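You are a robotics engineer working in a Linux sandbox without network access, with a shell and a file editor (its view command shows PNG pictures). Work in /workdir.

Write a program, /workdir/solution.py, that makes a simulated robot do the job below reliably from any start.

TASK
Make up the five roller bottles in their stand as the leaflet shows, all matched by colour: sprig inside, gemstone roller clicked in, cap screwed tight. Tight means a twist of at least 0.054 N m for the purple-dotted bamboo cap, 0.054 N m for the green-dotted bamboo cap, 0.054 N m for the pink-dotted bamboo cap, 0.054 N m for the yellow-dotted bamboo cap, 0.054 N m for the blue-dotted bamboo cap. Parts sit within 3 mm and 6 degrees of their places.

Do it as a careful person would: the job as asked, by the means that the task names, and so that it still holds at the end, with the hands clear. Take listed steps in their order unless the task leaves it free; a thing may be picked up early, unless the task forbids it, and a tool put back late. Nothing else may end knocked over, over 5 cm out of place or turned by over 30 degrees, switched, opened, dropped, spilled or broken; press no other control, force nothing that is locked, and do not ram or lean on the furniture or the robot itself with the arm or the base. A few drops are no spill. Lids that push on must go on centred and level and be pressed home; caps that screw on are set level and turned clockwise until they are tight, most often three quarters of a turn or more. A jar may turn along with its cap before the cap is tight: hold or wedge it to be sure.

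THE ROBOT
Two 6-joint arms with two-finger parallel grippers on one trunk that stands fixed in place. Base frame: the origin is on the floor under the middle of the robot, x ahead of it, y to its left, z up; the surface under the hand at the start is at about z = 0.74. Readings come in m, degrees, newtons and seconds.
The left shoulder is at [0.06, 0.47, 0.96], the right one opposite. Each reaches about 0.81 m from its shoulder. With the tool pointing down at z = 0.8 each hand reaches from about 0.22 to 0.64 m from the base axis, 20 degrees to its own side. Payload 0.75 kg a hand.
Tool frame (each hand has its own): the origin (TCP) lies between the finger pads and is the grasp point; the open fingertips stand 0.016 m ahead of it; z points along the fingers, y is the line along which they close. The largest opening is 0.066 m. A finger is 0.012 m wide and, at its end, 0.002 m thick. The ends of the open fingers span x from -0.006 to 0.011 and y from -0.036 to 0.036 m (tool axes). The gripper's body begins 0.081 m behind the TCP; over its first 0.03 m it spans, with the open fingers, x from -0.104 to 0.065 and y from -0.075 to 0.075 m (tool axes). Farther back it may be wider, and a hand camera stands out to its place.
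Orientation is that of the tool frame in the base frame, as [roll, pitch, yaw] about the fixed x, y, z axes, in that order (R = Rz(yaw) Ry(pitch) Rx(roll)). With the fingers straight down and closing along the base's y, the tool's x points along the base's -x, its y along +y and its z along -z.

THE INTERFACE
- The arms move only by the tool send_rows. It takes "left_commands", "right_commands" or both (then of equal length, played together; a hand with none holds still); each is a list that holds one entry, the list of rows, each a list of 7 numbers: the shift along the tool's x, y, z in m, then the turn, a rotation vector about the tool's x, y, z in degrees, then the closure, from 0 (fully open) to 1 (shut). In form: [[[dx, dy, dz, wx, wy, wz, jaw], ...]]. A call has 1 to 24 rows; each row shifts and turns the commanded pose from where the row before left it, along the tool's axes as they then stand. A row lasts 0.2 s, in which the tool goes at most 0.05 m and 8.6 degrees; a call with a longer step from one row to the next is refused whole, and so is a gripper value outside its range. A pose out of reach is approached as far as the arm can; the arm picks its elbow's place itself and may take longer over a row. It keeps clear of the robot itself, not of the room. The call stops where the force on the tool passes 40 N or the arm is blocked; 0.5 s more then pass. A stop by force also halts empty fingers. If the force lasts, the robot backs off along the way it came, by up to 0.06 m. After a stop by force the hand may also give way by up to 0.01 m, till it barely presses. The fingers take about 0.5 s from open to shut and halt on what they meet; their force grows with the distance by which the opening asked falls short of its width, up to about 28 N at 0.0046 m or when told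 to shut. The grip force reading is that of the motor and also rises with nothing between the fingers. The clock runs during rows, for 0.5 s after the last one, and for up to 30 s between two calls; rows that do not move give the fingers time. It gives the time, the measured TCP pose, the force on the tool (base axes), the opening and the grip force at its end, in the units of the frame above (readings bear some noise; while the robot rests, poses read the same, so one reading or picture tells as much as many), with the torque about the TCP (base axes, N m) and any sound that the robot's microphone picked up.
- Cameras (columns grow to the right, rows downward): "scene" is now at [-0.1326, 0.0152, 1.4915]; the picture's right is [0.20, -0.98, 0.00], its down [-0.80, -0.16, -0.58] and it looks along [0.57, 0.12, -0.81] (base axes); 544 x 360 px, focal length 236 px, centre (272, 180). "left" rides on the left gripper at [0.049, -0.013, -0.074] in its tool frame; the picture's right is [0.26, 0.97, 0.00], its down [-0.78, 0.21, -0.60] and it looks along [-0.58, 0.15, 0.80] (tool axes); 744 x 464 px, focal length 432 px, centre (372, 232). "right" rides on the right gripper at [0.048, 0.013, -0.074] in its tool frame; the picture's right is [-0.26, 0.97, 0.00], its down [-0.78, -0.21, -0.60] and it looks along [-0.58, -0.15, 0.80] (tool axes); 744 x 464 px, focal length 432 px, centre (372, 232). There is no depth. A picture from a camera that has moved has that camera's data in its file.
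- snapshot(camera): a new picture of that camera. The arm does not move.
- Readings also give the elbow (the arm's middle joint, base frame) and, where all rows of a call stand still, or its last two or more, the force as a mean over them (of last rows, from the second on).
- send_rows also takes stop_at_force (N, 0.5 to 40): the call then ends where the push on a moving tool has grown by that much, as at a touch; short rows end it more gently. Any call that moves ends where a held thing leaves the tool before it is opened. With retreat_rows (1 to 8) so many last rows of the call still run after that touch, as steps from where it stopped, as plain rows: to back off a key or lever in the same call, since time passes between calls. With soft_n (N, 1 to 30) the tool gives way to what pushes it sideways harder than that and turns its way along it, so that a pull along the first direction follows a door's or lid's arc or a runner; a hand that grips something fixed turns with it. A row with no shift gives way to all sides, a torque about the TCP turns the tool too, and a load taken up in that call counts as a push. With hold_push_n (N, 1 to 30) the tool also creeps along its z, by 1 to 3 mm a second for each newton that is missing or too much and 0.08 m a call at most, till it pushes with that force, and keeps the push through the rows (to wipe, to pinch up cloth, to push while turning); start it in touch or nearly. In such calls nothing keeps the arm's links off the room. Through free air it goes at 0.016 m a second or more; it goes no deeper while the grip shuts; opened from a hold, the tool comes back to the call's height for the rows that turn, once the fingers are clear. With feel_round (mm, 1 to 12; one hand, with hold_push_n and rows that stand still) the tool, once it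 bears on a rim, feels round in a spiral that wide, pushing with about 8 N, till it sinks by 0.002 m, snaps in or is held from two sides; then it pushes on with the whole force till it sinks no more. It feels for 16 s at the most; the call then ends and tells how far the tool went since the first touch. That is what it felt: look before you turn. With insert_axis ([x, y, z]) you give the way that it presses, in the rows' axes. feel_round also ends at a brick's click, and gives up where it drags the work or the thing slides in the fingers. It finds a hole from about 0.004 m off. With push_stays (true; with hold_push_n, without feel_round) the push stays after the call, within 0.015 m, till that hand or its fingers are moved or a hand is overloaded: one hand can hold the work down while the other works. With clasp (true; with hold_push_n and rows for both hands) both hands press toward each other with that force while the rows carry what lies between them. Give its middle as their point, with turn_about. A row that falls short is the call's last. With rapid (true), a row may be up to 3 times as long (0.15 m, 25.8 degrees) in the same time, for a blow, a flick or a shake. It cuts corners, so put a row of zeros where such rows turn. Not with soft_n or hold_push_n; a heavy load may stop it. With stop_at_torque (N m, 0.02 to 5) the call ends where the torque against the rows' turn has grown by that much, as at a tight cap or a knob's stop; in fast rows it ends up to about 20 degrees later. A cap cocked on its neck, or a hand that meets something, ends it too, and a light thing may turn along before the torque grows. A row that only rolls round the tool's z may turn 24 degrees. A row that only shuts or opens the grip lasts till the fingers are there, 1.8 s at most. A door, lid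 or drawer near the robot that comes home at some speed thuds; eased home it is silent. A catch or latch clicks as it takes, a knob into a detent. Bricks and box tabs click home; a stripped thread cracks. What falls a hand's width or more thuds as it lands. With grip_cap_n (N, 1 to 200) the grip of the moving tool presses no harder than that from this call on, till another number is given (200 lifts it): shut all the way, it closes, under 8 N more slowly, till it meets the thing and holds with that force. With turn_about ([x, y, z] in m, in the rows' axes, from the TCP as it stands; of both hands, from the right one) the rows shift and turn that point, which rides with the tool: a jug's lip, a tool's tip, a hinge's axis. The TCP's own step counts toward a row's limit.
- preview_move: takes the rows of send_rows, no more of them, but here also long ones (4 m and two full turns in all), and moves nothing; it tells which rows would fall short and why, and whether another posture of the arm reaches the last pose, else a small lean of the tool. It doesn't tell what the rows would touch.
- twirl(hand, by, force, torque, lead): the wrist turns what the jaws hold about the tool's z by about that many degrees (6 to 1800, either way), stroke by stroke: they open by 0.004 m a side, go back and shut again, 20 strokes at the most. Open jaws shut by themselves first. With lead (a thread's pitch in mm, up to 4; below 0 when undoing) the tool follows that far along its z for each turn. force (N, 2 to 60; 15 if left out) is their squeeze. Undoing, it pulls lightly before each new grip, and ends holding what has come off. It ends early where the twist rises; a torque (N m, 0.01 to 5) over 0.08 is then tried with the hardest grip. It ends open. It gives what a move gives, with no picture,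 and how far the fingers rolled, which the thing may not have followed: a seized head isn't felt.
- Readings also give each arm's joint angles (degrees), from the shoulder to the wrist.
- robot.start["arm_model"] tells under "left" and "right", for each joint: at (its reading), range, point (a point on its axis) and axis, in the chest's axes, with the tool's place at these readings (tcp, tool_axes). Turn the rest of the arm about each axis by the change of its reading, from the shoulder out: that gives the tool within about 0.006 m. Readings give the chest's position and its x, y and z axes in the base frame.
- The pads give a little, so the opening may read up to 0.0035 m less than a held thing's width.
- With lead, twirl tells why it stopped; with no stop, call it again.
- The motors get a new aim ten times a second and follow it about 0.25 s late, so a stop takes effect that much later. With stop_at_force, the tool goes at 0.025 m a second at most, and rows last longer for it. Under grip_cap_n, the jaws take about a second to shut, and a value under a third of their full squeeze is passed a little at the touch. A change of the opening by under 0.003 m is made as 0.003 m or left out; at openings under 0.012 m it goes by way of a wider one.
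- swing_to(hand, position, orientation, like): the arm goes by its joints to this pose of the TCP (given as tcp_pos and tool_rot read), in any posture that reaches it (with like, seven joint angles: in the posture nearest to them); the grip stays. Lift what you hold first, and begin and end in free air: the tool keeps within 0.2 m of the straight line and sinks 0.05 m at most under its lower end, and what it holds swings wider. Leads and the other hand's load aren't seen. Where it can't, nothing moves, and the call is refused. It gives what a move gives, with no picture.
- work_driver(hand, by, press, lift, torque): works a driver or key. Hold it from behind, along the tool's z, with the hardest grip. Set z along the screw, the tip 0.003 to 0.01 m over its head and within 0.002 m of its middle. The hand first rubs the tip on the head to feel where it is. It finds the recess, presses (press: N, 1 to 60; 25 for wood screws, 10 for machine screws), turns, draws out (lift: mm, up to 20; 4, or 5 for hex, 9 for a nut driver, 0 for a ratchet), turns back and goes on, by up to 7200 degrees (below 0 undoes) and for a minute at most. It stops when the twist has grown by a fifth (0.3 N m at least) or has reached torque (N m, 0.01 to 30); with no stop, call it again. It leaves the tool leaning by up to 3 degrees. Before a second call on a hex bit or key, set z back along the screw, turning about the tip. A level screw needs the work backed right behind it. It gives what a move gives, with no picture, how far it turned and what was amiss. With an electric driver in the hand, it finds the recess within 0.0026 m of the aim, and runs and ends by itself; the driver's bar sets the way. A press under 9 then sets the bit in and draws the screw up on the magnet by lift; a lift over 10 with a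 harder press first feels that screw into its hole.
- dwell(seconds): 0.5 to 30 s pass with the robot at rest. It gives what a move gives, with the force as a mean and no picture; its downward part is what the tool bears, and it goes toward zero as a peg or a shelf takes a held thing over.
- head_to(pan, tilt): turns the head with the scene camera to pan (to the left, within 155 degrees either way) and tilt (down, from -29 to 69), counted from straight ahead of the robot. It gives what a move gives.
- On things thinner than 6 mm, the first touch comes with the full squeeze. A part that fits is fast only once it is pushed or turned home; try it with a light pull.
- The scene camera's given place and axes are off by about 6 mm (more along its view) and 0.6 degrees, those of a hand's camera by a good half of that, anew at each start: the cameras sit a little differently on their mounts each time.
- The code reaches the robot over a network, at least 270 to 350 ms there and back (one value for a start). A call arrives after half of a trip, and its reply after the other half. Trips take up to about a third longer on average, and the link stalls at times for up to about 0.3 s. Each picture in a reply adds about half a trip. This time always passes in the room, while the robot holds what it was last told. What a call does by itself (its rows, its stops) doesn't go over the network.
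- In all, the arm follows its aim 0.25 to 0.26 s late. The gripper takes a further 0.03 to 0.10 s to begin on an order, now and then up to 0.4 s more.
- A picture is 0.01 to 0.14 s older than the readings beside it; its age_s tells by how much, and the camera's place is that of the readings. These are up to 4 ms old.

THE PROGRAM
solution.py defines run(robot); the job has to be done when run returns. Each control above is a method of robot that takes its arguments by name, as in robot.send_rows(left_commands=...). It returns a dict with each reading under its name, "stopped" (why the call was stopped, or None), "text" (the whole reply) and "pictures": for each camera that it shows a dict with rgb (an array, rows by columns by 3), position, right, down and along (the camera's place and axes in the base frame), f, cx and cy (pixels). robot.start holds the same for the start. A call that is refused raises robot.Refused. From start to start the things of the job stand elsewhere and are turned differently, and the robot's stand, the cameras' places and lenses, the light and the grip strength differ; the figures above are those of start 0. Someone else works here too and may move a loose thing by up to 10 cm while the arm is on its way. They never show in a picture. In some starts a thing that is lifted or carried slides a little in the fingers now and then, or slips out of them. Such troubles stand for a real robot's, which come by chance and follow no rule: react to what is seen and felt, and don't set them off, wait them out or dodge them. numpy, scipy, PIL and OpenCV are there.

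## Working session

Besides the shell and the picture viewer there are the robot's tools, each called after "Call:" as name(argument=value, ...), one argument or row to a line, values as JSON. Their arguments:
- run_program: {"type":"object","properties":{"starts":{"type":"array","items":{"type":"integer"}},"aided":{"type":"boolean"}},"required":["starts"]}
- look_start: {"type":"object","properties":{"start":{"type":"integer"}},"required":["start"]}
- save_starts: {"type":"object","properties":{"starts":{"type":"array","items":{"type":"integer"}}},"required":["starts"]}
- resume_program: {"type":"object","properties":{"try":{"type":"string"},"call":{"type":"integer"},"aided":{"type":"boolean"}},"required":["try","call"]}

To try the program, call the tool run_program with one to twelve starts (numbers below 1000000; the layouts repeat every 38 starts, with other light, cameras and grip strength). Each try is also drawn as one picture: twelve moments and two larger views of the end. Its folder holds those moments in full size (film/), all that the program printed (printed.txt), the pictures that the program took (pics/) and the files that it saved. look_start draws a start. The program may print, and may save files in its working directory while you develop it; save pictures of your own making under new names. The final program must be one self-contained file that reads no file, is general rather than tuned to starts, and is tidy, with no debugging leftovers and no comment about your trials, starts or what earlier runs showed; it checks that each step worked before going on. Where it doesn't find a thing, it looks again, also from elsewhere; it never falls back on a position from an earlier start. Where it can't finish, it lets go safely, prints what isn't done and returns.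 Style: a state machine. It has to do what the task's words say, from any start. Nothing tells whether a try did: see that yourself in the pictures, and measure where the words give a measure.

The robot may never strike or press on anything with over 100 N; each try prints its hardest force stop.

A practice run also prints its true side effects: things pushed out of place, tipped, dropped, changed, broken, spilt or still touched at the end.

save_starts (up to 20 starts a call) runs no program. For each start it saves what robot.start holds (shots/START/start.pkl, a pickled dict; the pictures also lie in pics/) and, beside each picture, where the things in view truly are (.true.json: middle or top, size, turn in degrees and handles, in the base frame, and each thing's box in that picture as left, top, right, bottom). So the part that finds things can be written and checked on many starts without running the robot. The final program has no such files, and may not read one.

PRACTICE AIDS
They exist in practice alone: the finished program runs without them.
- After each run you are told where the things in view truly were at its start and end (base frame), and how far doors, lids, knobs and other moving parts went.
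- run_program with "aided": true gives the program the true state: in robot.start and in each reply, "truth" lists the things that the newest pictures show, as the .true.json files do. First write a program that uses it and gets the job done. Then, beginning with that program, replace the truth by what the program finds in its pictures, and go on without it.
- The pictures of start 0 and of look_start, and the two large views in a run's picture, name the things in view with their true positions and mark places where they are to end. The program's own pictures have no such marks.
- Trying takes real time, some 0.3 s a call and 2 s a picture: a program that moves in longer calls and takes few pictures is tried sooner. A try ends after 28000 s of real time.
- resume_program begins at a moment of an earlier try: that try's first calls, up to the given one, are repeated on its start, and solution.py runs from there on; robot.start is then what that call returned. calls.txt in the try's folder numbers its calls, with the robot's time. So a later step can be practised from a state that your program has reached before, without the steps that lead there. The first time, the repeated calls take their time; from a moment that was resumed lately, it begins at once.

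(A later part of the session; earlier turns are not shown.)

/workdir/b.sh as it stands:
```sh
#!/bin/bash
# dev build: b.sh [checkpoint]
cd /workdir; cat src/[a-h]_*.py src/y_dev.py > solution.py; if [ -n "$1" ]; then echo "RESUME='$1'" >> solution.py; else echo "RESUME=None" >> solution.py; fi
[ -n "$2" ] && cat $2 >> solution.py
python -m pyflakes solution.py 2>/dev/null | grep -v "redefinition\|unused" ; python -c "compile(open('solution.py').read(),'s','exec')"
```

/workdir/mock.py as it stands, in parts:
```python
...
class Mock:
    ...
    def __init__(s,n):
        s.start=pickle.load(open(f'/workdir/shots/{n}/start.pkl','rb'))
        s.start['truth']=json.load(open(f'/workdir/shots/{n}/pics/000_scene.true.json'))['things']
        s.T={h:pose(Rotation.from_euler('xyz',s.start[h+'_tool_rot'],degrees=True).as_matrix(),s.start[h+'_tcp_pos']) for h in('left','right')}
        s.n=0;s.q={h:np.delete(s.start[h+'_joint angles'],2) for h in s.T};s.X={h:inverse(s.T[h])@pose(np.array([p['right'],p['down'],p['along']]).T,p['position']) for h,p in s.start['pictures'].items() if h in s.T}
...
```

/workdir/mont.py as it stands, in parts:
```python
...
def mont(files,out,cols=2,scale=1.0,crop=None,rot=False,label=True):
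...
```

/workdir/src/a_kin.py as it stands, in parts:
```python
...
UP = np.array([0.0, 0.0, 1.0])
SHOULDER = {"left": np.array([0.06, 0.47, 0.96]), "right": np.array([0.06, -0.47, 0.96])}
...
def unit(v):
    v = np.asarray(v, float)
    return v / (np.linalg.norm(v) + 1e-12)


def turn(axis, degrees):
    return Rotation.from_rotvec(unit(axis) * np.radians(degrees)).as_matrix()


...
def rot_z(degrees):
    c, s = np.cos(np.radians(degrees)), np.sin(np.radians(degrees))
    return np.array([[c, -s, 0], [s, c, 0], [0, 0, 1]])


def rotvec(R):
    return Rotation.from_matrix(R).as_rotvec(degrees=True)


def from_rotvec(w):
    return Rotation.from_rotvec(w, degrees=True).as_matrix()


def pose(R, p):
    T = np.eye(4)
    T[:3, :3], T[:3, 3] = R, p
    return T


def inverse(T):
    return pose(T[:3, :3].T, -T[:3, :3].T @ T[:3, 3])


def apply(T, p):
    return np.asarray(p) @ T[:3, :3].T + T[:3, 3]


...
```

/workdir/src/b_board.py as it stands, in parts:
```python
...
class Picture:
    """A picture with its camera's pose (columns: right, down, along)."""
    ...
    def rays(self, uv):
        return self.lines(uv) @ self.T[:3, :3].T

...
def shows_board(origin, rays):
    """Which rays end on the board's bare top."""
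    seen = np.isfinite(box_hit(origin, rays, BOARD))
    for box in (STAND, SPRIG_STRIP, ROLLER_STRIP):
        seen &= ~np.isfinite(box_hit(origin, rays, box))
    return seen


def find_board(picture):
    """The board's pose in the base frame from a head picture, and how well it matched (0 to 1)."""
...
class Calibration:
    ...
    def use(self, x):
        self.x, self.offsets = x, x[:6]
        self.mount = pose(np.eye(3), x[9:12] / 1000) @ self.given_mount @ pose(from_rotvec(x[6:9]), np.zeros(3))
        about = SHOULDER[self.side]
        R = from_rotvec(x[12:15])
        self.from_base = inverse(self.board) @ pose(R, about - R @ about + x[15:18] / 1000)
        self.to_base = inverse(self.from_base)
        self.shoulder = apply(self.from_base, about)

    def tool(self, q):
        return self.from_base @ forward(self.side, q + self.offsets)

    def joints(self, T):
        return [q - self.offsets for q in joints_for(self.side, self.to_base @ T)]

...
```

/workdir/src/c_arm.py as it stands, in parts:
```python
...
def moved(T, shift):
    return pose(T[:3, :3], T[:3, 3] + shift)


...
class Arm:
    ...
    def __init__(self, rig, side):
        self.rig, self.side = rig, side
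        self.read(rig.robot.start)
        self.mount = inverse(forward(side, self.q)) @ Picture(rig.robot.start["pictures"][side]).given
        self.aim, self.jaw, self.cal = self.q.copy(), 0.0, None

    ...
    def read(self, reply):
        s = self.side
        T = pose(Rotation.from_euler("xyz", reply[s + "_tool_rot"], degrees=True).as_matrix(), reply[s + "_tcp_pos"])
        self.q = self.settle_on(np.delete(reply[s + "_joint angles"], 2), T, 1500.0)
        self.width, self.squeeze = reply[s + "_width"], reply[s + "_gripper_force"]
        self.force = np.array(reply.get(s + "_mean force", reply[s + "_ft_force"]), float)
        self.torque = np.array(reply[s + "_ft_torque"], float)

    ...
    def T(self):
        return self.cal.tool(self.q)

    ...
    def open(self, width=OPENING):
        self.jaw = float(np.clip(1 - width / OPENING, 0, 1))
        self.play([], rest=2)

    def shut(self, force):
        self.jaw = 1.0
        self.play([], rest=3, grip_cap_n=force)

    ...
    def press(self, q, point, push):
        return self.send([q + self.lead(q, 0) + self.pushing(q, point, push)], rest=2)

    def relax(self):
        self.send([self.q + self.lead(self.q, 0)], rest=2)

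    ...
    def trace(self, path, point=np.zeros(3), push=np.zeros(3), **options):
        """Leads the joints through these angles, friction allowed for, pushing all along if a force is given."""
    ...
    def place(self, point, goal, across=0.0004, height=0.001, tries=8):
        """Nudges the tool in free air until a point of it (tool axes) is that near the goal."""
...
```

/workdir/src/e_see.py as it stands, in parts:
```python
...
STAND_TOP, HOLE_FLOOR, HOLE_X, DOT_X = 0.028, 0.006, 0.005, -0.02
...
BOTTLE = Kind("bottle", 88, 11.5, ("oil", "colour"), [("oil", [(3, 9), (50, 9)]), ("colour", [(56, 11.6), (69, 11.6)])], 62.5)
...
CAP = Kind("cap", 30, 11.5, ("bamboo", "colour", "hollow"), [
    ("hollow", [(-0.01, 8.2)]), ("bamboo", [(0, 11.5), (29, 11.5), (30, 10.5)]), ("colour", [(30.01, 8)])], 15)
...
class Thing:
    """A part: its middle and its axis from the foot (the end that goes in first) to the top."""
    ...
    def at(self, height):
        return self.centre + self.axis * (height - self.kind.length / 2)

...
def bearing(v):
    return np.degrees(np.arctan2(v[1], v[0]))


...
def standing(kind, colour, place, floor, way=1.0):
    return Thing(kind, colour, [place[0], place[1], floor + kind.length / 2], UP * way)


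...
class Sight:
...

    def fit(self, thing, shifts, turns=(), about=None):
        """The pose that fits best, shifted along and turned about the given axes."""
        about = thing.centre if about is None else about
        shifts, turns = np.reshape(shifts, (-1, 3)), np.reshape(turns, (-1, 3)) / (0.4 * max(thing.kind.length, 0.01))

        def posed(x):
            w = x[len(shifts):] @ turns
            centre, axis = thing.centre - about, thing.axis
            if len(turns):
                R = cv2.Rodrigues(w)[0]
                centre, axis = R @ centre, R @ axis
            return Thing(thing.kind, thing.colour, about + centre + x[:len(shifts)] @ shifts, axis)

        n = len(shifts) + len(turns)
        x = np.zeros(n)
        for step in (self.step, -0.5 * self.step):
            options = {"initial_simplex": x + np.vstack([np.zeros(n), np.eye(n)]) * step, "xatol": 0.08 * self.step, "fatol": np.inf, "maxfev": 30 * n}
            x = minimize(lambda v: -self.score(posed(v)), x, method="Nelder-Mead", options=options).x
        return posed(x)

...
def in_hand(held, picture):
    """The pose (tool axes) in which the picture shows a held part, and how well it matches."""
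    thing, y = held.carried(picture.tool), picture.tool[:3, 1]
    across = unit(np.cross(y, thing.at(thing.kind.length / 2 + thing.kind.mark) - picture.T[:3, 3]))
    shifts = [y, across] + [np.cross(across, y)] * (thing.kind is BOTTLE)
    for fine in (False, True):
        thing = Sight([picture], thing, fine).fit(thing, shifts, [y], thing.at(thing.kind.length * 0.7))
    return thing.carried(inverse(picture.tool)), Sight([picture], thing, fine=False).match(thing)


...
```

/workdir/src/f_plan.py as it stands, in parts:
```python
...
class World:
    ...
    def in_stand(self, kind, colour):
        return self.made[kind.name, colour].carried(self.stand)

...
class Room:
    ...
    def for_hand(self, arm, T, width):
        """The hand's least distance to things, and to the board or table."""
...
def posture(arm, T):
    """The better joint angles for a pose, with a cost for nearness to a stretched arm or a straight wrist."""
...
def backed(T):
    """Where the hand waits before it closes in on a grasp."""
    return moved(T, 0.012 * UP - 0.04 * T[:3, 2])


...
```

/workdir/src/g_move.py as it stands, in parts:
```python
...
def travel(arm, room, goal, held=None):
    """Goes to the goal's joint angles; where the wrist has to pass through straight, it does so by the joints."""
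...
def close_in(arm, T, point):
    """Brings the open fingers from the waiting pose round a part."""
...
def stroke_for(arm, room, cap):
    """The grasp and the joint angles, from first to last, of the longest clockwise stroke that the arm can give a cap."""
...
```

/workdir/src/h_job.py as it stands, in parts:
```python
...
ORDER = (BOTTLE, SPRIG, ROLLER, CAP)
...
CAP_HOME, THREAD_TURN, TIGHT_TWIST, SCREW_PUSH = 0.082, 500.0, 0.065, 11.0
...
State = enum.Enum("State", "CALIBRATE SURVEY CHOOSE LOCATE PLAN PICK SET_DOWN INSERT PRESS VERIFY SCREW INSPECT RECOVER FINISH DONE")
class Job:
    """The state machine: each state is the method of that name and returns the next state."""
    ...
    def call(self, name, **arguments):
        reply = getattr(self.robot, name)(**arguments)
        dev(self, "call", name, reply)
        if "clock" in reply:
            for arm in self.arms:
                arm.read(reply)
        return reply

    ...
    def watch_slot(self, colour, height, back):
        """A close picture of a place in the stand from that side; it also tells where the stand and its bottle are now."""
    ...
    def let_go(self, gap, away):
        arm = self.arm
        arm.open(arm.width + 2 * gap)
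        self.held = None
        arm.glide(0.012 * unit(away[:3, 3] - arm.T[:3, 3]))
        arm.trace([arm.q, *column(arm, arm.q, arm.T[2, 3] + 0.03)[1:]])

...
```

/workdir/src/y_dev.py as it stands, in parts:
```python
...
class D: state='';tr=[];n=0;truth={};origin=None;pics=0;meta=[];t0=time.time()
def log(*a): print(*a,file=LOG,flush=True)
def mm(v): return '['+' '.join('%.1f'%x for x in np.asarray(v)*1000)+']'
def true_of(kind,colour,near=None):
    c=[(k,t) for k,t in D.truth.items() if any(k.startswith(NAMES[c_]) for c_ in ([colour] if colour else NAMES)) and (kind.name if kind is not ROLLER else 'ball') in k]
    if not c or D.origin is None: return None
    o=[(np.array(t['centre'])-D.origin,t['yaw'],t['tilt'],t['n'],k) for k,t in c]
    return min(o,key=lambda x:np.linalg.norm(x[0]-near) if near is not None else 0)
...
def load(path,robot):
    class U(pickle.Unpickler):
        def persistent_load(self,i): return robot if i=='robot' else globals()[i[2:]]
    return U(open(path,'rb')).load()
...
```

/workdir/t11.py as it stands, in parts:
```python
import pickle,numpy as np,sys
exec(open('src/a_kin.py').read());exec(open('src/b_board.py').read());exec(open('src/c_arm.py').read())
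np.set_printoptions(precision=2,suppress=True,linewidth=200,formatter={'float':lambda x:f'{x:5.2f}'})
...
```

```bash
cd /workdir; for s in 0 2 3 9 10; do echo "== $s"; awk '/ SCREW /{if(l)print l; l=$3" "} /stroke/{l=l $2" "$3$4" n"$5} / turned /{for(i=1;i<=NF;i++) if($i=="rel") l=l" "$3($4=="True"?"*":"")":"$(i+1)} END{print l}' runs/031_start$s/log.txt | cut -c1-220; done
```

```text
== 0
pink right (38,0, n17, 129:323 129:88 127:217 128:339 128:18 128:27 128:28 60*:28 128:28 128:28 128:28
pink right (38,0, n17, 129:27 127:28 128:28 128:28 128:27 128:28 128:28 58*:28 128:28 129:28 22*:27
green left (26,0, n16, 121:325 120:83 120:199 121:316 120:20 99*:26 99*:27
yellow right (14,0, n17, 129:311 128:70 128:187 128:306 128:356 109*:356 35*:357
purple left (14,0, n18, 136:252 136:24 136:157 136:284 69*:291 136:291 25*:292
blue right (14,0, n22, 169:198 168:9 169:175 167:211 168:211 137*:211 168:215 168:215
blue right (14,0, n22, 169:215 168:215 132*:216 168:216 167:215 168:216 27*:216 66*:216
== 2
yellow right (26,0, n19, 145:226 144:224 144:220 144:174 144:29 144:259 80*:48 144:49 144:266 144:139
yellow right (26,0, n19, 86*:52 89*:322 86*:235 144:89 144:306 144:170 144:26 144:258 144:114 144:330 88*:255
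yellow right (26,0, n19, 145:111 144:326 145:197 144:54 143:278 144:140 144:356 144:225 36*:49 60*:50
pink left (14,0, n19, 145:167 144:311 144:96 144:187 144:192 33*:192 2*:193
blue right (14,0, n23, 176:224 176:36 176:211 177:219 176:224 147*:226 176:229 21*:229
green left (14,0, n24, 184:104 184:285 177*:94 49*:94
purple left (14,0, n24, 184:330 184:148 184:318 70*:322 151*:325
== 3
green right (38,0, n13, 96:223 96:316 96:46 97:135 96:224 96:295 96:301 96:301 62*:301 96:303 96:303 43*:303
purple left (38,0, n13, 96:227 96:318 97:49 96:139 96:230 97:301 96:304 96:312 49*:312 96:312 96:312 46*:312
pink right (38,0, n16, 121:33 121:152 120:269 121:25 120:89 121:89 120:88 77*:89 120:88 47*:89
yellow right (14,0, n15, 112:133 112:243 112:354 112:103 111:196 112:200 29*:200 113:201 49*:201
blue right (0,0, n18, 136:163 136:294 136:49 136:178 73*:192 136:193 136:194 136:194 136:194 136:195 136:196
blue right (0,0, n18, 56*:196 4*:197 89*:196 136:196 136:196 115*:196 108*:196
== 9
blue left (0,0, n24, 184:89 183:263 184:78 11*:82 14*:82
yellow left (14,0, n24, 184:141 184:320 184:126 142*:133 65*:133
pink left (14,0, n24, 184:112 184:290 184:104 128*:110 130*:112
green left (14,0, n24, 185:4 184:187 184:353 73*:354 123*:354
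purple left (14,0, n24, 185:152 184:335 184:140 118*:149 125*:149
== 10
yellow right (38,0, n13, 96:90 96:89 96:87 97:85 96:81 96:53 97:331 96:241 96:152 96:62 67*:2 41*:273
pink left (38,0, n13, 97:48 97:143 97:239 96:331 97:63 96:130 96:129 96:133 96:136 86*:137 96:137 96:138 96:137 96:137
pink left (38,0, n13, 96:137 96:137 96:137 97:138 96:137 96:137 96:137 96:137 96:137 97:138 18*:137 28*:137
blue right (26,0, n15, 113:250 112:0 113:117 112:227 112:314 29*:316 70*:318
purple left (26,0, n21, 160:2 160:157 160:303 160:12 160:21 160:21 160:21 100*:20 160:21
purple left (26,0, n21, 161:20 160:20 160:20 160:20 99*:20 160:21 107*:21
green left (26,0, n7, 48:309 49:345 48:35 48:70 49:126 48:179 48:217 48:267 48:303 48:353 48:29 48:70 48:73 48:73 33*:74 48:75 42*:81
```

```bash
cd /workdir; cp -r src src_031; python - <<'EOF'
import re
p='src/a_kin.py';s=open(p).read()
s=s.replace('''def inverse(T):''','''def about(point, R):
    return pose(R, point - R @ point)


def inverse(T):''')
open(p,'w').write(s)
p='src/b_board.py';s=open(p).read()
s=s.replace('''        about = SHOULDER[self.side]
        R = from_rotvec(x[12:15])
        self.from_base = inverse(self.board) @ pose(R, about - R @ about + x[15:18] / 1000)
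        self.to_base = inverse(self.from_base)
        self.shoulder = apply(self.from_base, about)
''','''        self.from_base = inverse(self.board) @ pose(np.eye(3), x[15:18] / 1000) @ about(SHOULDER[self.side], from_rotvec(x[12:15]))
        self.to_base = inverse(self.from_base)
        self.shoulder = apply(self.from_base, SHOULDER[self.side])
''')
open(p,'w').write(s)
p='src/e_see.py';s=open(p).read()
s=s.replace('def fit(self, thing, shifts, turns=(), about=None):','def fit(self, thing, shifts, turns=()):').replace('''        about = thing.centre if about is None else about
''','').replace('''            w = x[len(shifts):] @ turns
            centre, axis = thing.centre - about, thing.axis
            if len(turns):
                R = cv2.Rodrigues(w)[0]
                centre, axis = R @ centre, R @ axis
            return Thing(thing.kind, thing.colour, about + centre + x[:len(shifts)] @ shifts, axis)
''','''            axis = cv2.Rodrigues(x[len(shifts):] @ turns)[0] @ thing.axis if len(turns) else thing.axis
            return Thing(thing.kind, thing.colour, thing.centre + x[:len(shifts)] @ shifts, axis)
''').replace('''.fit(thing, shifts, [y], thing.at(thing.kind.length * 0.7))''','''.fit(thing, shifts)''')
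open(p,'w').write(s)
p='src/g_move.py';s=open(p).read()
s+='''

def tipping(cap, way, degrees):
    """The move that tips a bottle in its hole toward a level direction."""
    return about(np.r_[cap.centre[:2], (HOLE_FLOOR + STAND_TOP) / 2], turn(np.cross(UP, way), degrees))


def wedge_for(arm, room, cap, grasp, path, degrees):
    """The part of a stroke, and the direction along the pads' line of closing, in which the bottle is best tipped."""
    n, best = min(len(path), 7), (np.inf, None, None)
    for first, sign in itertools.product(range(len(path) - n + 1), (1, -1)):
        poses = [arm.cal.tool(q) for q in path[first:first + n]]
        way = unit(sign * poses[n // 2][:3, 1] * [1, 1, 0])
        poses = [tipping(cap, way, degrees) @ T for T in poses[::max(n // 2, 1)]]
        space = min(room.for_hand(arm, T, grasp.width)[0] for T in poses)
        postures = [posture(arm, T) for T in poses]
        if space > 0.002 and all(q is not None and q[4] > 12 for _, q in postures):
            best = min(best, (max(cost for cost, _ in postures) + way[0] - 100 * min(space, 0.008), path[first:first + n], way), key=lambda option: option[0])
    return best[1:]
'''
open(p,'w').write(s)
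EOF
cat > src/x29.py <<'EOF'
def _screw(self):
    colour, world = self.thing.colour, self.world
    room = world.room(without=[(kind.name, colour) for kind in ORDER])
    cap = standing(CAP, colour, world.in_stand(BOTTLE, colour).centre, CAP_HOME + 0.002)
    (_, grasp, path), arm = max(((stroke_for(arm, room, cap), arm) for arm in self.arms), key=lambda pair: pair[0][0])
    self.use(arm)
    first = arm.cal.tool(path[0])
    arm.open(grasp.width + 0.008)
    travel(arm, world.room(), arm.joints(backed(first), path[0]))
    close_in(arm, first, grasp.point)
    def tr(tag):
        self.call('snapshot',camera=arm.side);c,b=(true_of(k,colour) for k in(CAP,BOTTLE));t=D.truth['roller bottle stand']
        log('RES',tag,'bottle %d tilt %d rel %d'%(b[1],b[2],(b[1]-c[1])%360),'stand',mm(np.array(t['centre'])-D.origin),t['yaw'],t['tilt'],'' if c[3]==b[3]==D.n else 'old')
    def wind(q):
        a,b=(int(np.argmin([abs(p-x).max() for p in path])) for x in (arm.q,q))
        arm.trace([arm.q]+[path[i] for i in np.linspace(a,b,abs(a-b)+1).round().astype(int)]);arm.place(grasp.point, apply(arm.cal.tool(q), grasp.point), 0.0008, 0.0015, 4)
    turned=0
    while turned<545:
        wind(path[0]);arm.shut(200);arm.press(arm.q, grasp.point, -5*UP);part=path[:2+int((545-turned)/8)]
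        arm.trace(part, grasp.point, -5*UP);turned+=8*(len(part)-1);arm.relax();arm.open(grasp.width + 0.008)
    tr('%s %s %d/%d n%d before'%(colour,arm.side,grasp.lean,grasp.roll,len(path)))
    for al,push,lim in ((11,8,0.1),(11,8,0.1),(13,8,0.1),(13,8,0.14)):
        part,way=wedge_for(arm,room,cap,grasp,path,al)
        if part is None: log('RES none');continue
        wind(part[0]);arm.shut(200);start=arm.T
        qs=[arm.q]+[arm.joints(tipping(cap,way,a)@start) for a in np.linspace(0,al,4)[1:]]
        arm.trace(qs,grasp.point,-push*UP,rest=2);tr(' tipped %d way %d'%(al,bearing(way)))
        s2=arm.T;qs=qs[-1:]+[arm.joints(tipping(cap,way,al)@about(cap.centre,rot_z(-4*(i+1)))@start) for i in range(2*len(part)-2)]
        r=arm.trace(qs,grasp.point,-push*UP,stop_at_torque=lim);angle=-rotvec(arm.T[:3,:3]@s2[:3,:3].T)[2]
        tr('   lim %.2f %s turned %.0f'%(lim,bool(r['stopped']),angle))
        now=about(cap.centre,rot_z(-angle))@start
        arm.trace([arm.q]+[arm.joints(tipping(cap,way,a)@now) for a in (al/2,0)],grasp.point,-2*UP);arm.relax();arm.open(grasp.width + 0.008)
    tr('end')
    self.let_go(0.0, moved(arm.T, UP))
    picture, bottle = self.watch_slot(colour, 0.08, (-1, 0, 0.6))
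    self.tight.add(colour)
    return State.CHOOSE if len(self.tight)<3 else State.DONE
Job.screw=_screw
EOF
./b.sh 031_start0/ck_1049.pkl src/x29.py
```

```text
(no output)
```

Call:
resume_program(
  try="031_start0",
  call=1049,
  aided=true,
)

```text
start 0: the program ran to its end; ended at 2669 s after 564 calls; force stops 0; side effects: none; picture: runs/041_start0/film.png
truly, at the start (base frame, m): lavender roller bottle middle [0.364, 0.353, 0.784], turned 82.0 degrees; rosemary roller bottle middle [0.614, 0.228, 0.784], turned 82.0 degrees; heather roller bottle middle [0.529, 0.145, 0.793], turned 61.0 degrees; goldenrod roller bottle middle [0.408, 0.192, 0.793], turned 128.0 degrees; goldenrod sprig middle [0.35, 0.265, 0.78], turned -90.0 degrees; cornflower roller bottle middle [0.561, 0.19, 0.793], turned 174.0 degrees; amethyst roller ball middle [0.594, -0.289, 0.747], turned -38.0 degrees; purple-dotted bamboo cap middle [0.482, -0.181, 0.761], turned -63.0 degrees; green-dotted bamboo cap middle [0.492, -0.277, 0.761], turned 45.0 degrees; pink-dotted bamboo cap middle [0.408, -0.273, 0.761], turned -25.0 degrees; yellow-dotted bamboo cap middle [0.547, -0.211, 0.761], turned 98.0 degrees; blue-dotted bamboo cap middle [0.39, -0.175, 0.761], turned -153.0 degrees; roller bottle stand middle [0.465, -0.015, 0.763], turned -90.0 degrees; blue work board middle [0.425, -0.015, 0.753], turned -90.0 degrees; candle cup middle [0.53, 0.445, 0.766], turned -90.0 degrees; candle cup middle [0.61, 0.445, 0.766], turned -90.0 degrees
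truly, at the end (base frame, m): lavender roller bottle middle [0.466, 0.077, 0.799], turned -109.0 degrees; lavender sprig middle [0.466, 0.078, 0.789], turned 108.0 degrees; rosemary roller bottle middle [0.466, 0.032, 0.799], turned 5.0 degrees; rosemary sprig middle [0.465, 0.033, 0.79], turned 124.0 degrees; heather roller bottle middle [0.465, -0.015, 0.799], turned -5.0 degrees; heather sprig middle [0.465, -0.016, 0.79], turned 78.0 degrees; goldenrod roller bottle middle [0.466, -0.061, 0.799], turned -6.0 degrees; cornflower roller bottle middle [0.466, -0.107, 0.799], turned -163.0 degrees; purple-dotted bamboo cap middle [0.466, 0.077, 0.846], turned -44.0 degrees; green-dotted bamboo cap middle [0.466, 0.032, 0.846], turned -23.0 degrees; pink-dotted bamboo cap middle [0.465, -0.015, 0.846], turned -32.0 degrees; yellow-dotted bamboo cap middle [0.466, -0.061, 0.851], turned -164.0 degrees; blue-dotted bamboo cap middle [0.39, -0.175, 0.761], turned -153.0 degrees; blue work board middle [0.425, -0.015, 0.753], turned -90.0 degrees; roller bottle stand middle [0.46, -0.015, 0.763], turned -90.0 degrees; roller bottle leaflet middle [0.719, -0.039, 0.873], turned -93.0 degrees
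```

```bash
cd /workdir; grep -E "RES |TROUBLE|END|TEXT|Error|lowered" runs/041_start0/log.txt | cut -c1-150
```

```text
RES pink right 38/0 n17 before bottle 16 tilt 0 rel 1 stand [40.0 0.0 14.0] -90.0 0 
RES  tipped 11 way 153 bottle 16 tilt 9 rel 1 stand [40.0 0.0 14.0] -90.0 0 
RES    lim 0.10 True turned 30 bottle 13 tilt 9 rel 28 stand [39.0 0.0 14.0] -90.0 1 
RES  tipped 11 way 153 bottle 13 tilt 9 rel 27 stand [39.0 0.0 14.0] -90.0 0 
RES    lim 0.10 True turned 2 bottle 13 tilt 10 rel 28 stand [39.0 0.0 15.0] -90.0 3 
RES  tipped 13 way 153 bottle 13 tilt 10 rel 28 stand [39.0 0.0 15.0] -90.0 2 
RES    lim 0.10 True turned 3 bottle 12 tilt 11 rel 28 stand [38.0 0.0 16.0] -90.0 4 
RES  tipped 13 way 153 bottle 11 tilt 10 rel 28 stand [39.0 0.0 15.0] -90.0 2 
RES    lim 0.14 False turned 46 bottle -4 tilt 8 rel 27 stand [39.0 0.0 14.0] -90.0 0 
RES end bottle -5 tilt 0 rel 27 stand [38.0 -1.0 14.0] -90.0 0 
1191   lowered [0.0 0.0] z 86.8 0.4/12.0/1 0.2/6.0/1 1.0/0.4/0 0.3/-0.6/1 0.6/-1.7/1 0.5/-2.5/2 0.4/-4.0/1 1.0/-8.1/1 1.1/-10.1/1 1.0/-12.4/0 0.3/-15.
RES green left 26/0 n16 before bottle 24 tilt 0 rel 10 stand [38.0 -1.0 14.0] -90.0 0 
RES  tipped 11 way -177 bottle 24 tilt 10 rel 10 stand [37.0 -1.0 16.0] -90.0 3 
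RES    lim 0.10 True turned 27 bottle 14 tilt 8 rel 28 stand [38.0 -1.0 14.0] -90.0 0 
RES  tipped 11 way -177 bottle 13 tilt 10 rel 28 stand [37.0 -1.0 15.0] -90.0 2 
RES    lim 0.10 True turned 0 bottle 13 tilt 8 rel 28 stand [38.0 -1.0 14.0] -90.0 1 
RES  tipped 13 way -177 bottle 11 tilt 12 rel 28 stand [36.0 -1.0 17.0] -90.0 5 
RES    lim 0.10 True turned 4 bottle 10 tilt 10 rel 28 stand [36.0 -1.0 16.0] -90.0 3 
RES  tipped 13 way -177 bottle 9 tilt 11 rel 28 stand [36.0 0.0 16.0] -90.0 4 
RES    lim 0.14 True turned 6 bottle 8 tilt 9 rel 28 stand [36.0 0.0 15.0] -90.0 3 
RES end bottle 5 tilt 0 rel 28 stand [37.0 0.0 14.0] -90.0 0 
1394   lowered [0.0 0.0] z 86.6 1.0/11.0/1 1.3/5.1/2 0.7/3.0/0 1.4/2.9/2 0.6/2.6/2 0.6/1.4/1 1.4/-0.5/2 1.6/-1.0/0 1.6/-1.3/0 1.8/-3.3/2 1.0/-6.2/2 1.
1510   lowered [0.0 0.0] z 87.2 2.2/6.7/0 1.3/8.0/-0 0.8/4.1/1 1.0/2.8/-1 0.3/2.7/1 0.8/0.9/-0 0.3/0.3/0 0.5/-1.1/-1 1.3/-2.7/1 0.8/-8.1/0 1.9/-10.7/1
RES purple left 14/0 n19 before bottle -104 tilt 0 rel 273 stand [36.0 0.0 14.0] -90.0 0 
RES  tipped 11 way 177 bottle -105 tilt 11 rel 274 stand [36.0 0.0 15.0] -90.0 2 
RES    lim 0.10 True turned 22 bottle -107 tilt 8 rel 295 stand [36.0 0.0 14.0] -90.0 0 
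RES  tipped 11 way 177 bottle -107 tilt 10 rel 296 stand [35.0 0.0 15.0] -90.0 2 
RES    lim 0.10 True turned 20 bottle -107 tilt 7 rel 296 stand [36.0 0.0 14.0] -90.0 0 
RES  tipped 13 way 177 bottle -108 tilt 12 rel 296 stand [35.0 0.0 16.0] -90.0 4 
RES    lim 0.10 True turned 22 bottle -107 tilt 10 rel 296 stand [35.0 0.0 15.0] -90.0 3 
RES  tipped 13 way 177 bottle -107 tilt 11 rel 296 stand [35.0 0.0 16.0] -90.0 4 
RES    lim 0.14 True turned 21 bottle -107 tilt 10 rel 296 stand [35.0 0.0 15.0] -90.0 3 
RES end bottle -109 tilt 0 rel 295 stand [35.0 0.0 14.0] -90.0 0 
END 1611 t=1043
```

```bash
cd /workdir; cat dev.py; cat t33.py; cat mont.py; sed -n 1,30p t37.py
```

```text
import pickle,cv2,numpy as np,glob,json,sys,os,time
def dev(*a): pass
for _f in ('a_kin','b_board','c_arm','d_shape','e_see','f_plan','g_move'):
    if os.path.exists(f'/workdir/src/{_f}.py'): exec(compile(open(f'/workdir/src/{_f}.py').read(),_f,'exec'))
from mont import mont
np.set_printoptions(precision=2,suppress=True,linewidth=200)
def mk(d):
    p=Picture.__new__(Picture);p.__dict__.update(d);return p
def pics_of(path):
    s=pickle.load(open(path,'rb'));return s,[mk(d) for d in s['pics']]
def survey(n):
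    d=sorted(os.path.dirname(f) for f in glob.glob(f'/workdir/runs/*_start{n}/survey.pkl'))[-1];s,ps=pics_of(d+'/survey.pkl')
    fs=[f for f in sorted(glob.glob(d+'/pics/*.png')) if '000_' not in f and 'scene' not in f]
    for p,f in zip(ps,fs): assert p.side in f;p.rgb=cv2.imread(f)[:,:,::-1].copy()
    o=np.array([*s['origin'],0.749]);s['true']={k:(np.array(t['centre'])-o,t['yaw'],t['tilt'],t['size']) for k,t in s['truth'].items()}
    return s,ps
def top(p,z=0.0,px=0.001,lo=(-0.22,-0.5),hi=(0.28,0.5)):
    a,b=np.meshgrid(np.arange(hi[0],lo[0],-px),np.arange(hi[1],lo[1],-px),indexing='ij');uv=p.project(np.stack([a,b,0*a+z],-1))
    return sample(p.rgb,uv),p.within(uv)
def ortho(p,c,half=0.03,px=0.0002):
    a,b=np.meshgrid(np.arange(half,-half,-px),np.arange(half,-half,-px),indexing='ij')
    im=sample(p.rgb,p.project(np.stack([c[0]+a,c[1]+b,0*a+c[2]],-1)))[:,:,::-1].copy()
    n=im.shape[0]//2;cv2.drawMarker(im,(n,n),(0,0,255),cv2.MARKER_CROSS,8,1);return im
NAMES=dict(purple=('lavender','amethyst','purple'),green=('rosemary','jade','green'),pink=('heather','rose q','pink'),yellow=('goldenrod','citrine','yellow'),blue=('cornflower','lapis','blue-d'))
def true_things(s):
    out=[]
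    for k,(c,yaw,tilt,size) in s['true'].items():
        col=[c_ for c_ in NAMES if k.startswith(NAMES[c_])]
        if not col: continue
        kind=BOTTLE if 'bottle' in k else SPRIG if 'sprig' in k else CAP if 'cap' in k else ROLLER
        t=Thing(kind,col[0],c,rot_z(yaw-90)@rot_y(tilt)@UP);t.yaw=yaw;t.tilt=tilt;out.append(t)
    return out
def prep(ps):
    for p in ps: p.hidden=hidden_by_fingers(p)
    return ps
def overlay(p,t,size=150,reach=0.006):
    pa=Patch(p,t,reach,0.0002,0.0014);im=pa.rgb[:,:,::-1].copy();c=pa.draw(t,t.points())
    for k in range(c.shape[2]):
        cs,_=cv2.findContours((c[...,k]>0.5).astype(np.uint8),cv2.RETR_LIST,cv2.CHAIN_APPROX_NONE)
        for q in cs:
            for u,v in q[::4,0]: im[v,u]=[(0,0,255),(0,255,0),(255,255,0)][k]
    return cv2.resize(im,None,fx=size/max(im.shape),fy=size/max(im.shape),interpolation=cv2.INTER_AREA) if size else im
from dev import *
def metas(run):
    M=pickle.load(open(f'/workdir/runs/{run}/meta.pkl','rb'));out=[]
    fs=sorted((f for f in glob.glob(f"/workdir/runs/{run}/pics/*.png") if not os.path.basename(f).startswith('000_')),key=lambda f:int(os.path.basename(f).split('_')[0]))
    for m in M:
        if m['i']>len(fs): break
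        p=mk(m);p.file=fs[m['i']-1];assert p.side in p.file,(p.file,m['i']);out.append(p)
    return out
def loadp(p):
    p.rgb=cv2.imread(p.file)[:,:,::-1].copy();p.hidden=hidden_by_fingers(p);return p
def crop(p,c,half=0.055,size=240):
    """upright view about point c"""
    d=unit(c-p.T[:3,3]);r=unit(np.cross(d,UP));dn=np.cross(d,r)
    a,b=np.meshgrid(np.linspace(-half,half,size)*0.6,np.linspace(-half,half,size*5//3))
    return sample(p.rgb,p.project(c+a[...,None]*r+b[...,None]*dn))[:,:,::-1].copy()
if __name__=='__main__':
  ims=[]
  for run in ('027_start1','027_start5'):
    for p in metas(run):
        if p.thing and p.thing[0]=='sprig' and p.state=='VERIFY':
            loadp(p);im=crop(p,apply(p.stand,[HOLE_X,SLOT_Y[p.thing[1]],0.055]));cv2.putText(im,'%d %s'%(p.n,p.thing[1]),(3,14),0,.5,(0,255,255));ims.append(im)
            print(run,p.n,p.thing[1],[(k,(np.array(t['centre'])-p.origin)*1000,t['tilt']) for k,t in p.truth.items() if 'sprig' in k and k.startswith(NAMES[p.thing[1]])])
  mont(ims,'v/a.png',5)
import sys,cv2,numpy as np,glob
def mont(files,out,cols=2,scale=1.0,crop=None,rot=False,label=True):
    ims=[]
    for f in files:
        i=cv2.imread(f) if isinstance(f,str) else f
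        if crop: i=i[crop[1]:crop[3],crop[0]:crop[2]]
        if rot: i=i[::-1,::-1]
        i=cv2.resize(i,None,fx=scale,fy=scale,interpolation=cv2.INTER_CUBIC if scale>=1 else cv2.INTER_AREA)
        if label and isinstance(f,str): cv2.putText(i,f.split('/')[-1][:-4],(3,14),0,0.5,(0,255,255),1)
        ims.append(i)
    h=max(i.shape[0] for i in ims);w=max(i.shape[1] for i in ims)
    ims=[cv2.copyMakeBorder(i,0,h-i.shape[0],0,w-i.shape[1],0) for i in ims]
    while len(ims)%cols: ims.append(np.zeros_like(ims[0]))
    cv2.imwrite(out,np.vstack([np.hstack(ims[k:k+cols]) for k in range(0,len(ims),cols)]))
if __name__=='__main__':
    # mont.py run cols scale crop ids...
    run=sorted(glob.glob(f'runs/{sys.argv[1]}*'))[-1];cols=int(sys.argv[2]);sc=float(sys.argv[3])
    crop=None if sys.argv[4]=='-' else [int(x) for x in sys.argv[4].split(',')]
    fs=[]
    for a in sys.argv[5:]:
        fs+=sorted(glob.glob(f'{run}/pics/{a}*.png')) or sorted(glob.glob(f'{run}/{a}*.png'))
    mont(fs,'v/m.png',cols,sc,crop)
from t33 import *
ims=[]
for p in metas('031_start5'):
    if p.thing and p.thing[0]=='sprig' and p.state=='PICK' and p.n<500 and (p.thing[1] in('pink','blue')):
        loadp(p);c=p.thing[2]+0.012*UP
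        if p.held is not None: c=apply(p.tool,p.held[0])+0.012*UP
        im=crop(p,c,0.03,180);cv2.putText(im,'%d %s w%.1f'%(p.n,p.thing[1],p.width*1000),(3,14),0,.5,(0,255,255));ims.append(im)
mont(ims,'v/a.png',6)
```

Call:
save_starts(
  starts=[1000,1001,1002,1003,1004,1005,1006,1007,1008,1009,1010,1011,1012,1013,1014,1015,1016,1017,1018,1019],
)

```text
shots/1000: start.pkl, pics/000_scene.true.json, pics/000_right.true.json, pics/000_left.true.json
shots/1001: start.pkl, pics/000_scene.true.json, pics/000_right.true.json, pics/000_left.true.json
shots/1002: start.pkl, pics/000_scene.true.json, pics/000_right.true.json, pics/000_left.true.json
shots/1003: start.pkl, pics/000_scene.true.json, pics/000_right.true.json, pics/000_left.true.json
shots/1004: start.pkl, pics/000_scene.true.json, pics/000_right.true.json, pics/000_left.true.json
shots/1005: start.pkl, pics/000_scene.true.json, pics/000_right.true.json, pics/000_left.true.json
shots/1006: start.pkl, pics/000_scene.true.json, pics/000_right.true.json, pics/000_left.true.json
shots/1007: start.pkl, pics/000_scene.true.json, pics/000_right.true.json, pics/000_left.true.json
shots/1008: start.pkl, pics/000_scene.true.json, pics/000_right.true.json, pics/000_left.true.json
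shots/1009: start.pkl, pics/000_scene.true.json, pics/000_right.true.json, pics/000_left.true.json
shots/1010: start.pkl, pics/000_scene.true.json, pics/000_right.true.json, pics/000_left.true.json
shots/1011: start.pkl, pics/000_scene.true.json, pics/000_right.true.json, pics/000_left.true.json
shots/1012: start.pkl, pics/000_scene.true.json, pics/000_right.true.json, pics/000_left.true.json
shots/1013: start.pkl, pics/000_scene.true.json, pics/000_right.true.json, pics/000_left.true.json
shots/1014: start.pkl, pics/000_scene.true.json, pics/000_right.true.json, pics/000_left.true.json
shots/1015: start.pkl, pics/000_scene.true.json, pics/000_right.true.json, pics/000_left.true.json
shots/1016: start.pkl, pics/000_scene.true.json, pics/000_right.true.json, pics/000_left.true.json
shots/1017: start.pkl, pics/000_scene.true.json, pics/000_right.true.json, pics/000_left.true.json
shots/1018: start.pkl, pics/000_scene.true.json, pics/000_right.true.json, pics/000_left.true.json
shots/1019: start.pkl, pics/000_scene.true.json, pics/000_right.true.json, pics/000_left.true.json
```

Call:
save_starts(
  starts=[1020,1021,1022,1023,1024,1025,1026,1027,1028,1029,1030,1031,1032,1033,1034,1035,1036,1037,1038,1039],
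)

```text
shots/1020: start.pkl, pics/000_scene.true.json, pics/000_right.true.json, pics/000_left.true.json
shots/1021: start.pkl, pics/000_scene.true.json, pics/000_right.true.json, pics/000_left.true.json
shots/1022: start.pkl, pics/000_scene.true.json, pics/000_right.true.json, pics/000_left.true.json
shots/1023: start.pkl, pics/000_scene.true.json, pics/000_right.true.json, pics/000_left.true.json
shots/1024: start.pkl, pics/000_scene.true.json, pics/000_right.true.json, pics/000_left.true.json
shots/1025: start.pkl, pics/000_scene.true.json, pics/000_right.true.json, pics/000_left.true.json
shots/1026: start.pkl, pics/000_scene.true.json, pics/000_right.true.json, pics/000_left.true.json
shots/1027: start.pkl, pics/000_scene.true.json, pics/000_right.true.json, pics/000_left.true.json
shots/1028: start.pkl, pics/000_scene.true.json, pics/000_right.true.json, pics/000_left.true.json
shots/1029: start.pkl, pics/000_scene.true.json, pics/000_right.true.json, pics/000_left.true.json
shots/1030: start.pkl, pics/000_scene.true.json, pics/000_right.true.json, pics/000_left.true.json
shots/1031: start.pkl, pics/000_scene.true.json, pics/000_right.true.json, pics/000_left.true.json
shots/1032: start.pkl, pics/000_scene.true.json, pics/000_right.true.json, pics/000_left.true.json
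shots/1033: start.pkl, pics/000_scene.true.json, pics/000_right.true.json, pics/000_left.true.json
shots/1034: start.pkl, pics/000_scene.true.json, pics/000_right.true.json, pics/000_left.true.json
shots/1035: start.pkl, pics/000_scene.true.json, pics/000_right.true.json, pics/000_left.true.json
shots/1036: start.pkl, pics/000_scene.true.json, pics/000_right.true.json, pics/000_left.true.json
shots/1037: start.pkl, pics/000_scene.true.json, pics/000_right.true.json, pics/000_left.true.json
shots/1038: start.pkl, pics/000_scene.true.json, pics/000_right.true.json, pics/000_left.true.json
shots/1039: start.pkl, pics/000_scene.true.json, pics/000_right.true.json, pics/000_left.true.json
```

```bash
cd /workdir; cat > t40.py <<'EOF'
from dev import *
rows=[];ims={}
for d in sorted(glob.glob('shots/*'),key=lambda d:int(d.split('/')[1])):
    n=int(d.split('/')[1]);s=pickle.load(open(d+'/start.pkl','rb'))
    B,m=find_board(Picture(s['pictures']['scene']))
    for side in ('left','right'):
        p=Picture(s['pictures'][side]);p.T=inverse(B)@p.given
        v,u=np.mgrid[2:464:4,2:744:4];on=shows_board(p.T[:3,3],p.rays(np.stack([u,v],-1)))&(v<330)
        on=cv2.erode(on.astype(np.uint8),np.ones((9,9)))>0
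        if on.sum()<200: continue
        px=p.rgb[v[on],u[on]].astype(float);c=np.median(px,0)
        rows.append((n,side,*c,c[0]/c[1],c[2]/c[1],c[2]/c[0],(px[:,2]>=245).mean(),m));ims[n,side]=p.rgb
A=np.array([r[2:] for r in rows])
print(len(rows));print(np.percentile(A,[0,2,10,50,90,98,100],axis=0))
o=np.argsort(A[:,5])
for i in list(o[:10])+list(o[-3:]): print(rows[i][:2],A[i])
o2=np.argsort(-A[:,1]);print('bright',[(rows[i][0],rows[i][1][0],int(A[i,1])) for i in o2[:14]]);print('dark',[(rows[i][0],rows[i][1][0],int(A[i,1])) for i in o2[-8:]])
print('scene match',sorted((round(r[-1],2),r[0]) for r in rows)[:8:2])
L=[]
for i in list(o[:6])+list(o[-1:])+list(o2[-2:]):
    im=cv2.resize(ims[rows[i][:2]][:,:,::-1],None,fx=.5,fy=.5,interpolation=cv2.INTER_AREA);cv2.putText(im,'%d %s'%rows[i][:2],(3,14),0,.5,(0,0,255));L.append(im)
mont(L,'v/a.png',3)
EOF
python t40.py
```

```text
156
[[101.   110.   119.     0.8    0.98   1.01   0.     0.4 ]
 [109.3  126.2  134.1    0.81   1.01   1.11   0.     0.42]
 [122.5  142.   152.5    0.83   1.04   1.14   0.     0.54]
 [145.   165.   184.     0.87   1.1    1.27   0.     0.7 ]
 [177.5  201.5  224.     0.91   1.15   1.38   0.14   0.75]
 [198.7  231.1  249.3    0.93   1.18   1.45   0.54   0.77]
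 [217.   241.   253.     0.97   1.19   1.47   0.71   0.77]]
(1007, 'right') [156.   161.   157.     0.97   0.98   1.01   0.     0.65]
(1021, 'right') [125.   132.   134.     0.95   1.02   1.07   0.     0.42]
(15, 'left') [168.   182.   184.     0.92   1.01   1.1    0.     0.65]
(1, 'right') [114.   122.   127.     0.93   1.04   1.11   0.     0.7 ]
(1024, 'left') [170.   183.   190.     0.93   1.04   1.12   0.     0.69]
(22, 'right') [149.   163.   167.     0.91   1.02   1.12   0.07   0.6 ]
(1003, 'left') [180.   201.   202.     0.9    1.     1.12   0.01   0.7 ]
(4, 'right') [139.   150.   156.     0.93   1.04   1.12   0.     0.45]
(1026, 'left') [190.   206.   214.     0.92   1.04   1.13   0.06   0.54]
(26, 'right') [144.   159.   163.     0.91   1.03   1.13   0.     0.54]
(1038, 'left') [146.   183.   213.     0.8    1.16   1.46   0.     0.77]
(1004, 'left') [151.   185.   221.     0.82   1.19   1.46   0.07   0.76]
(36, 'left') [152.   190.   224.     0.8    1.18   1.47   0.15   0.73]
bright [(22, 'l', 241), (8, 'l', 236), (1019, 'l', 234), (1013, 'r', 232), (1035, 'l', 223), (30, 'l', 219), (8, 'r', 217), (13, 'l', 215), (1013, 'l', 214), (1012, 'l', 210), (13, 'r', 209), (23, 'l', 208), (1030, 'l', 208), (1026, 'l', 206)]
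dark [(1006, 'l', 130), (32, 'l', 130), (1008, 'r', 130), (1037, 'l', 128), (3, 'r', 126), (1, 'r', 122), (9, 'r', 114), (1021, 'l', 110)]
scene match [(0.4, 1037), (0.42, 1021), (0.45, 4), (0.48, 16)]
```

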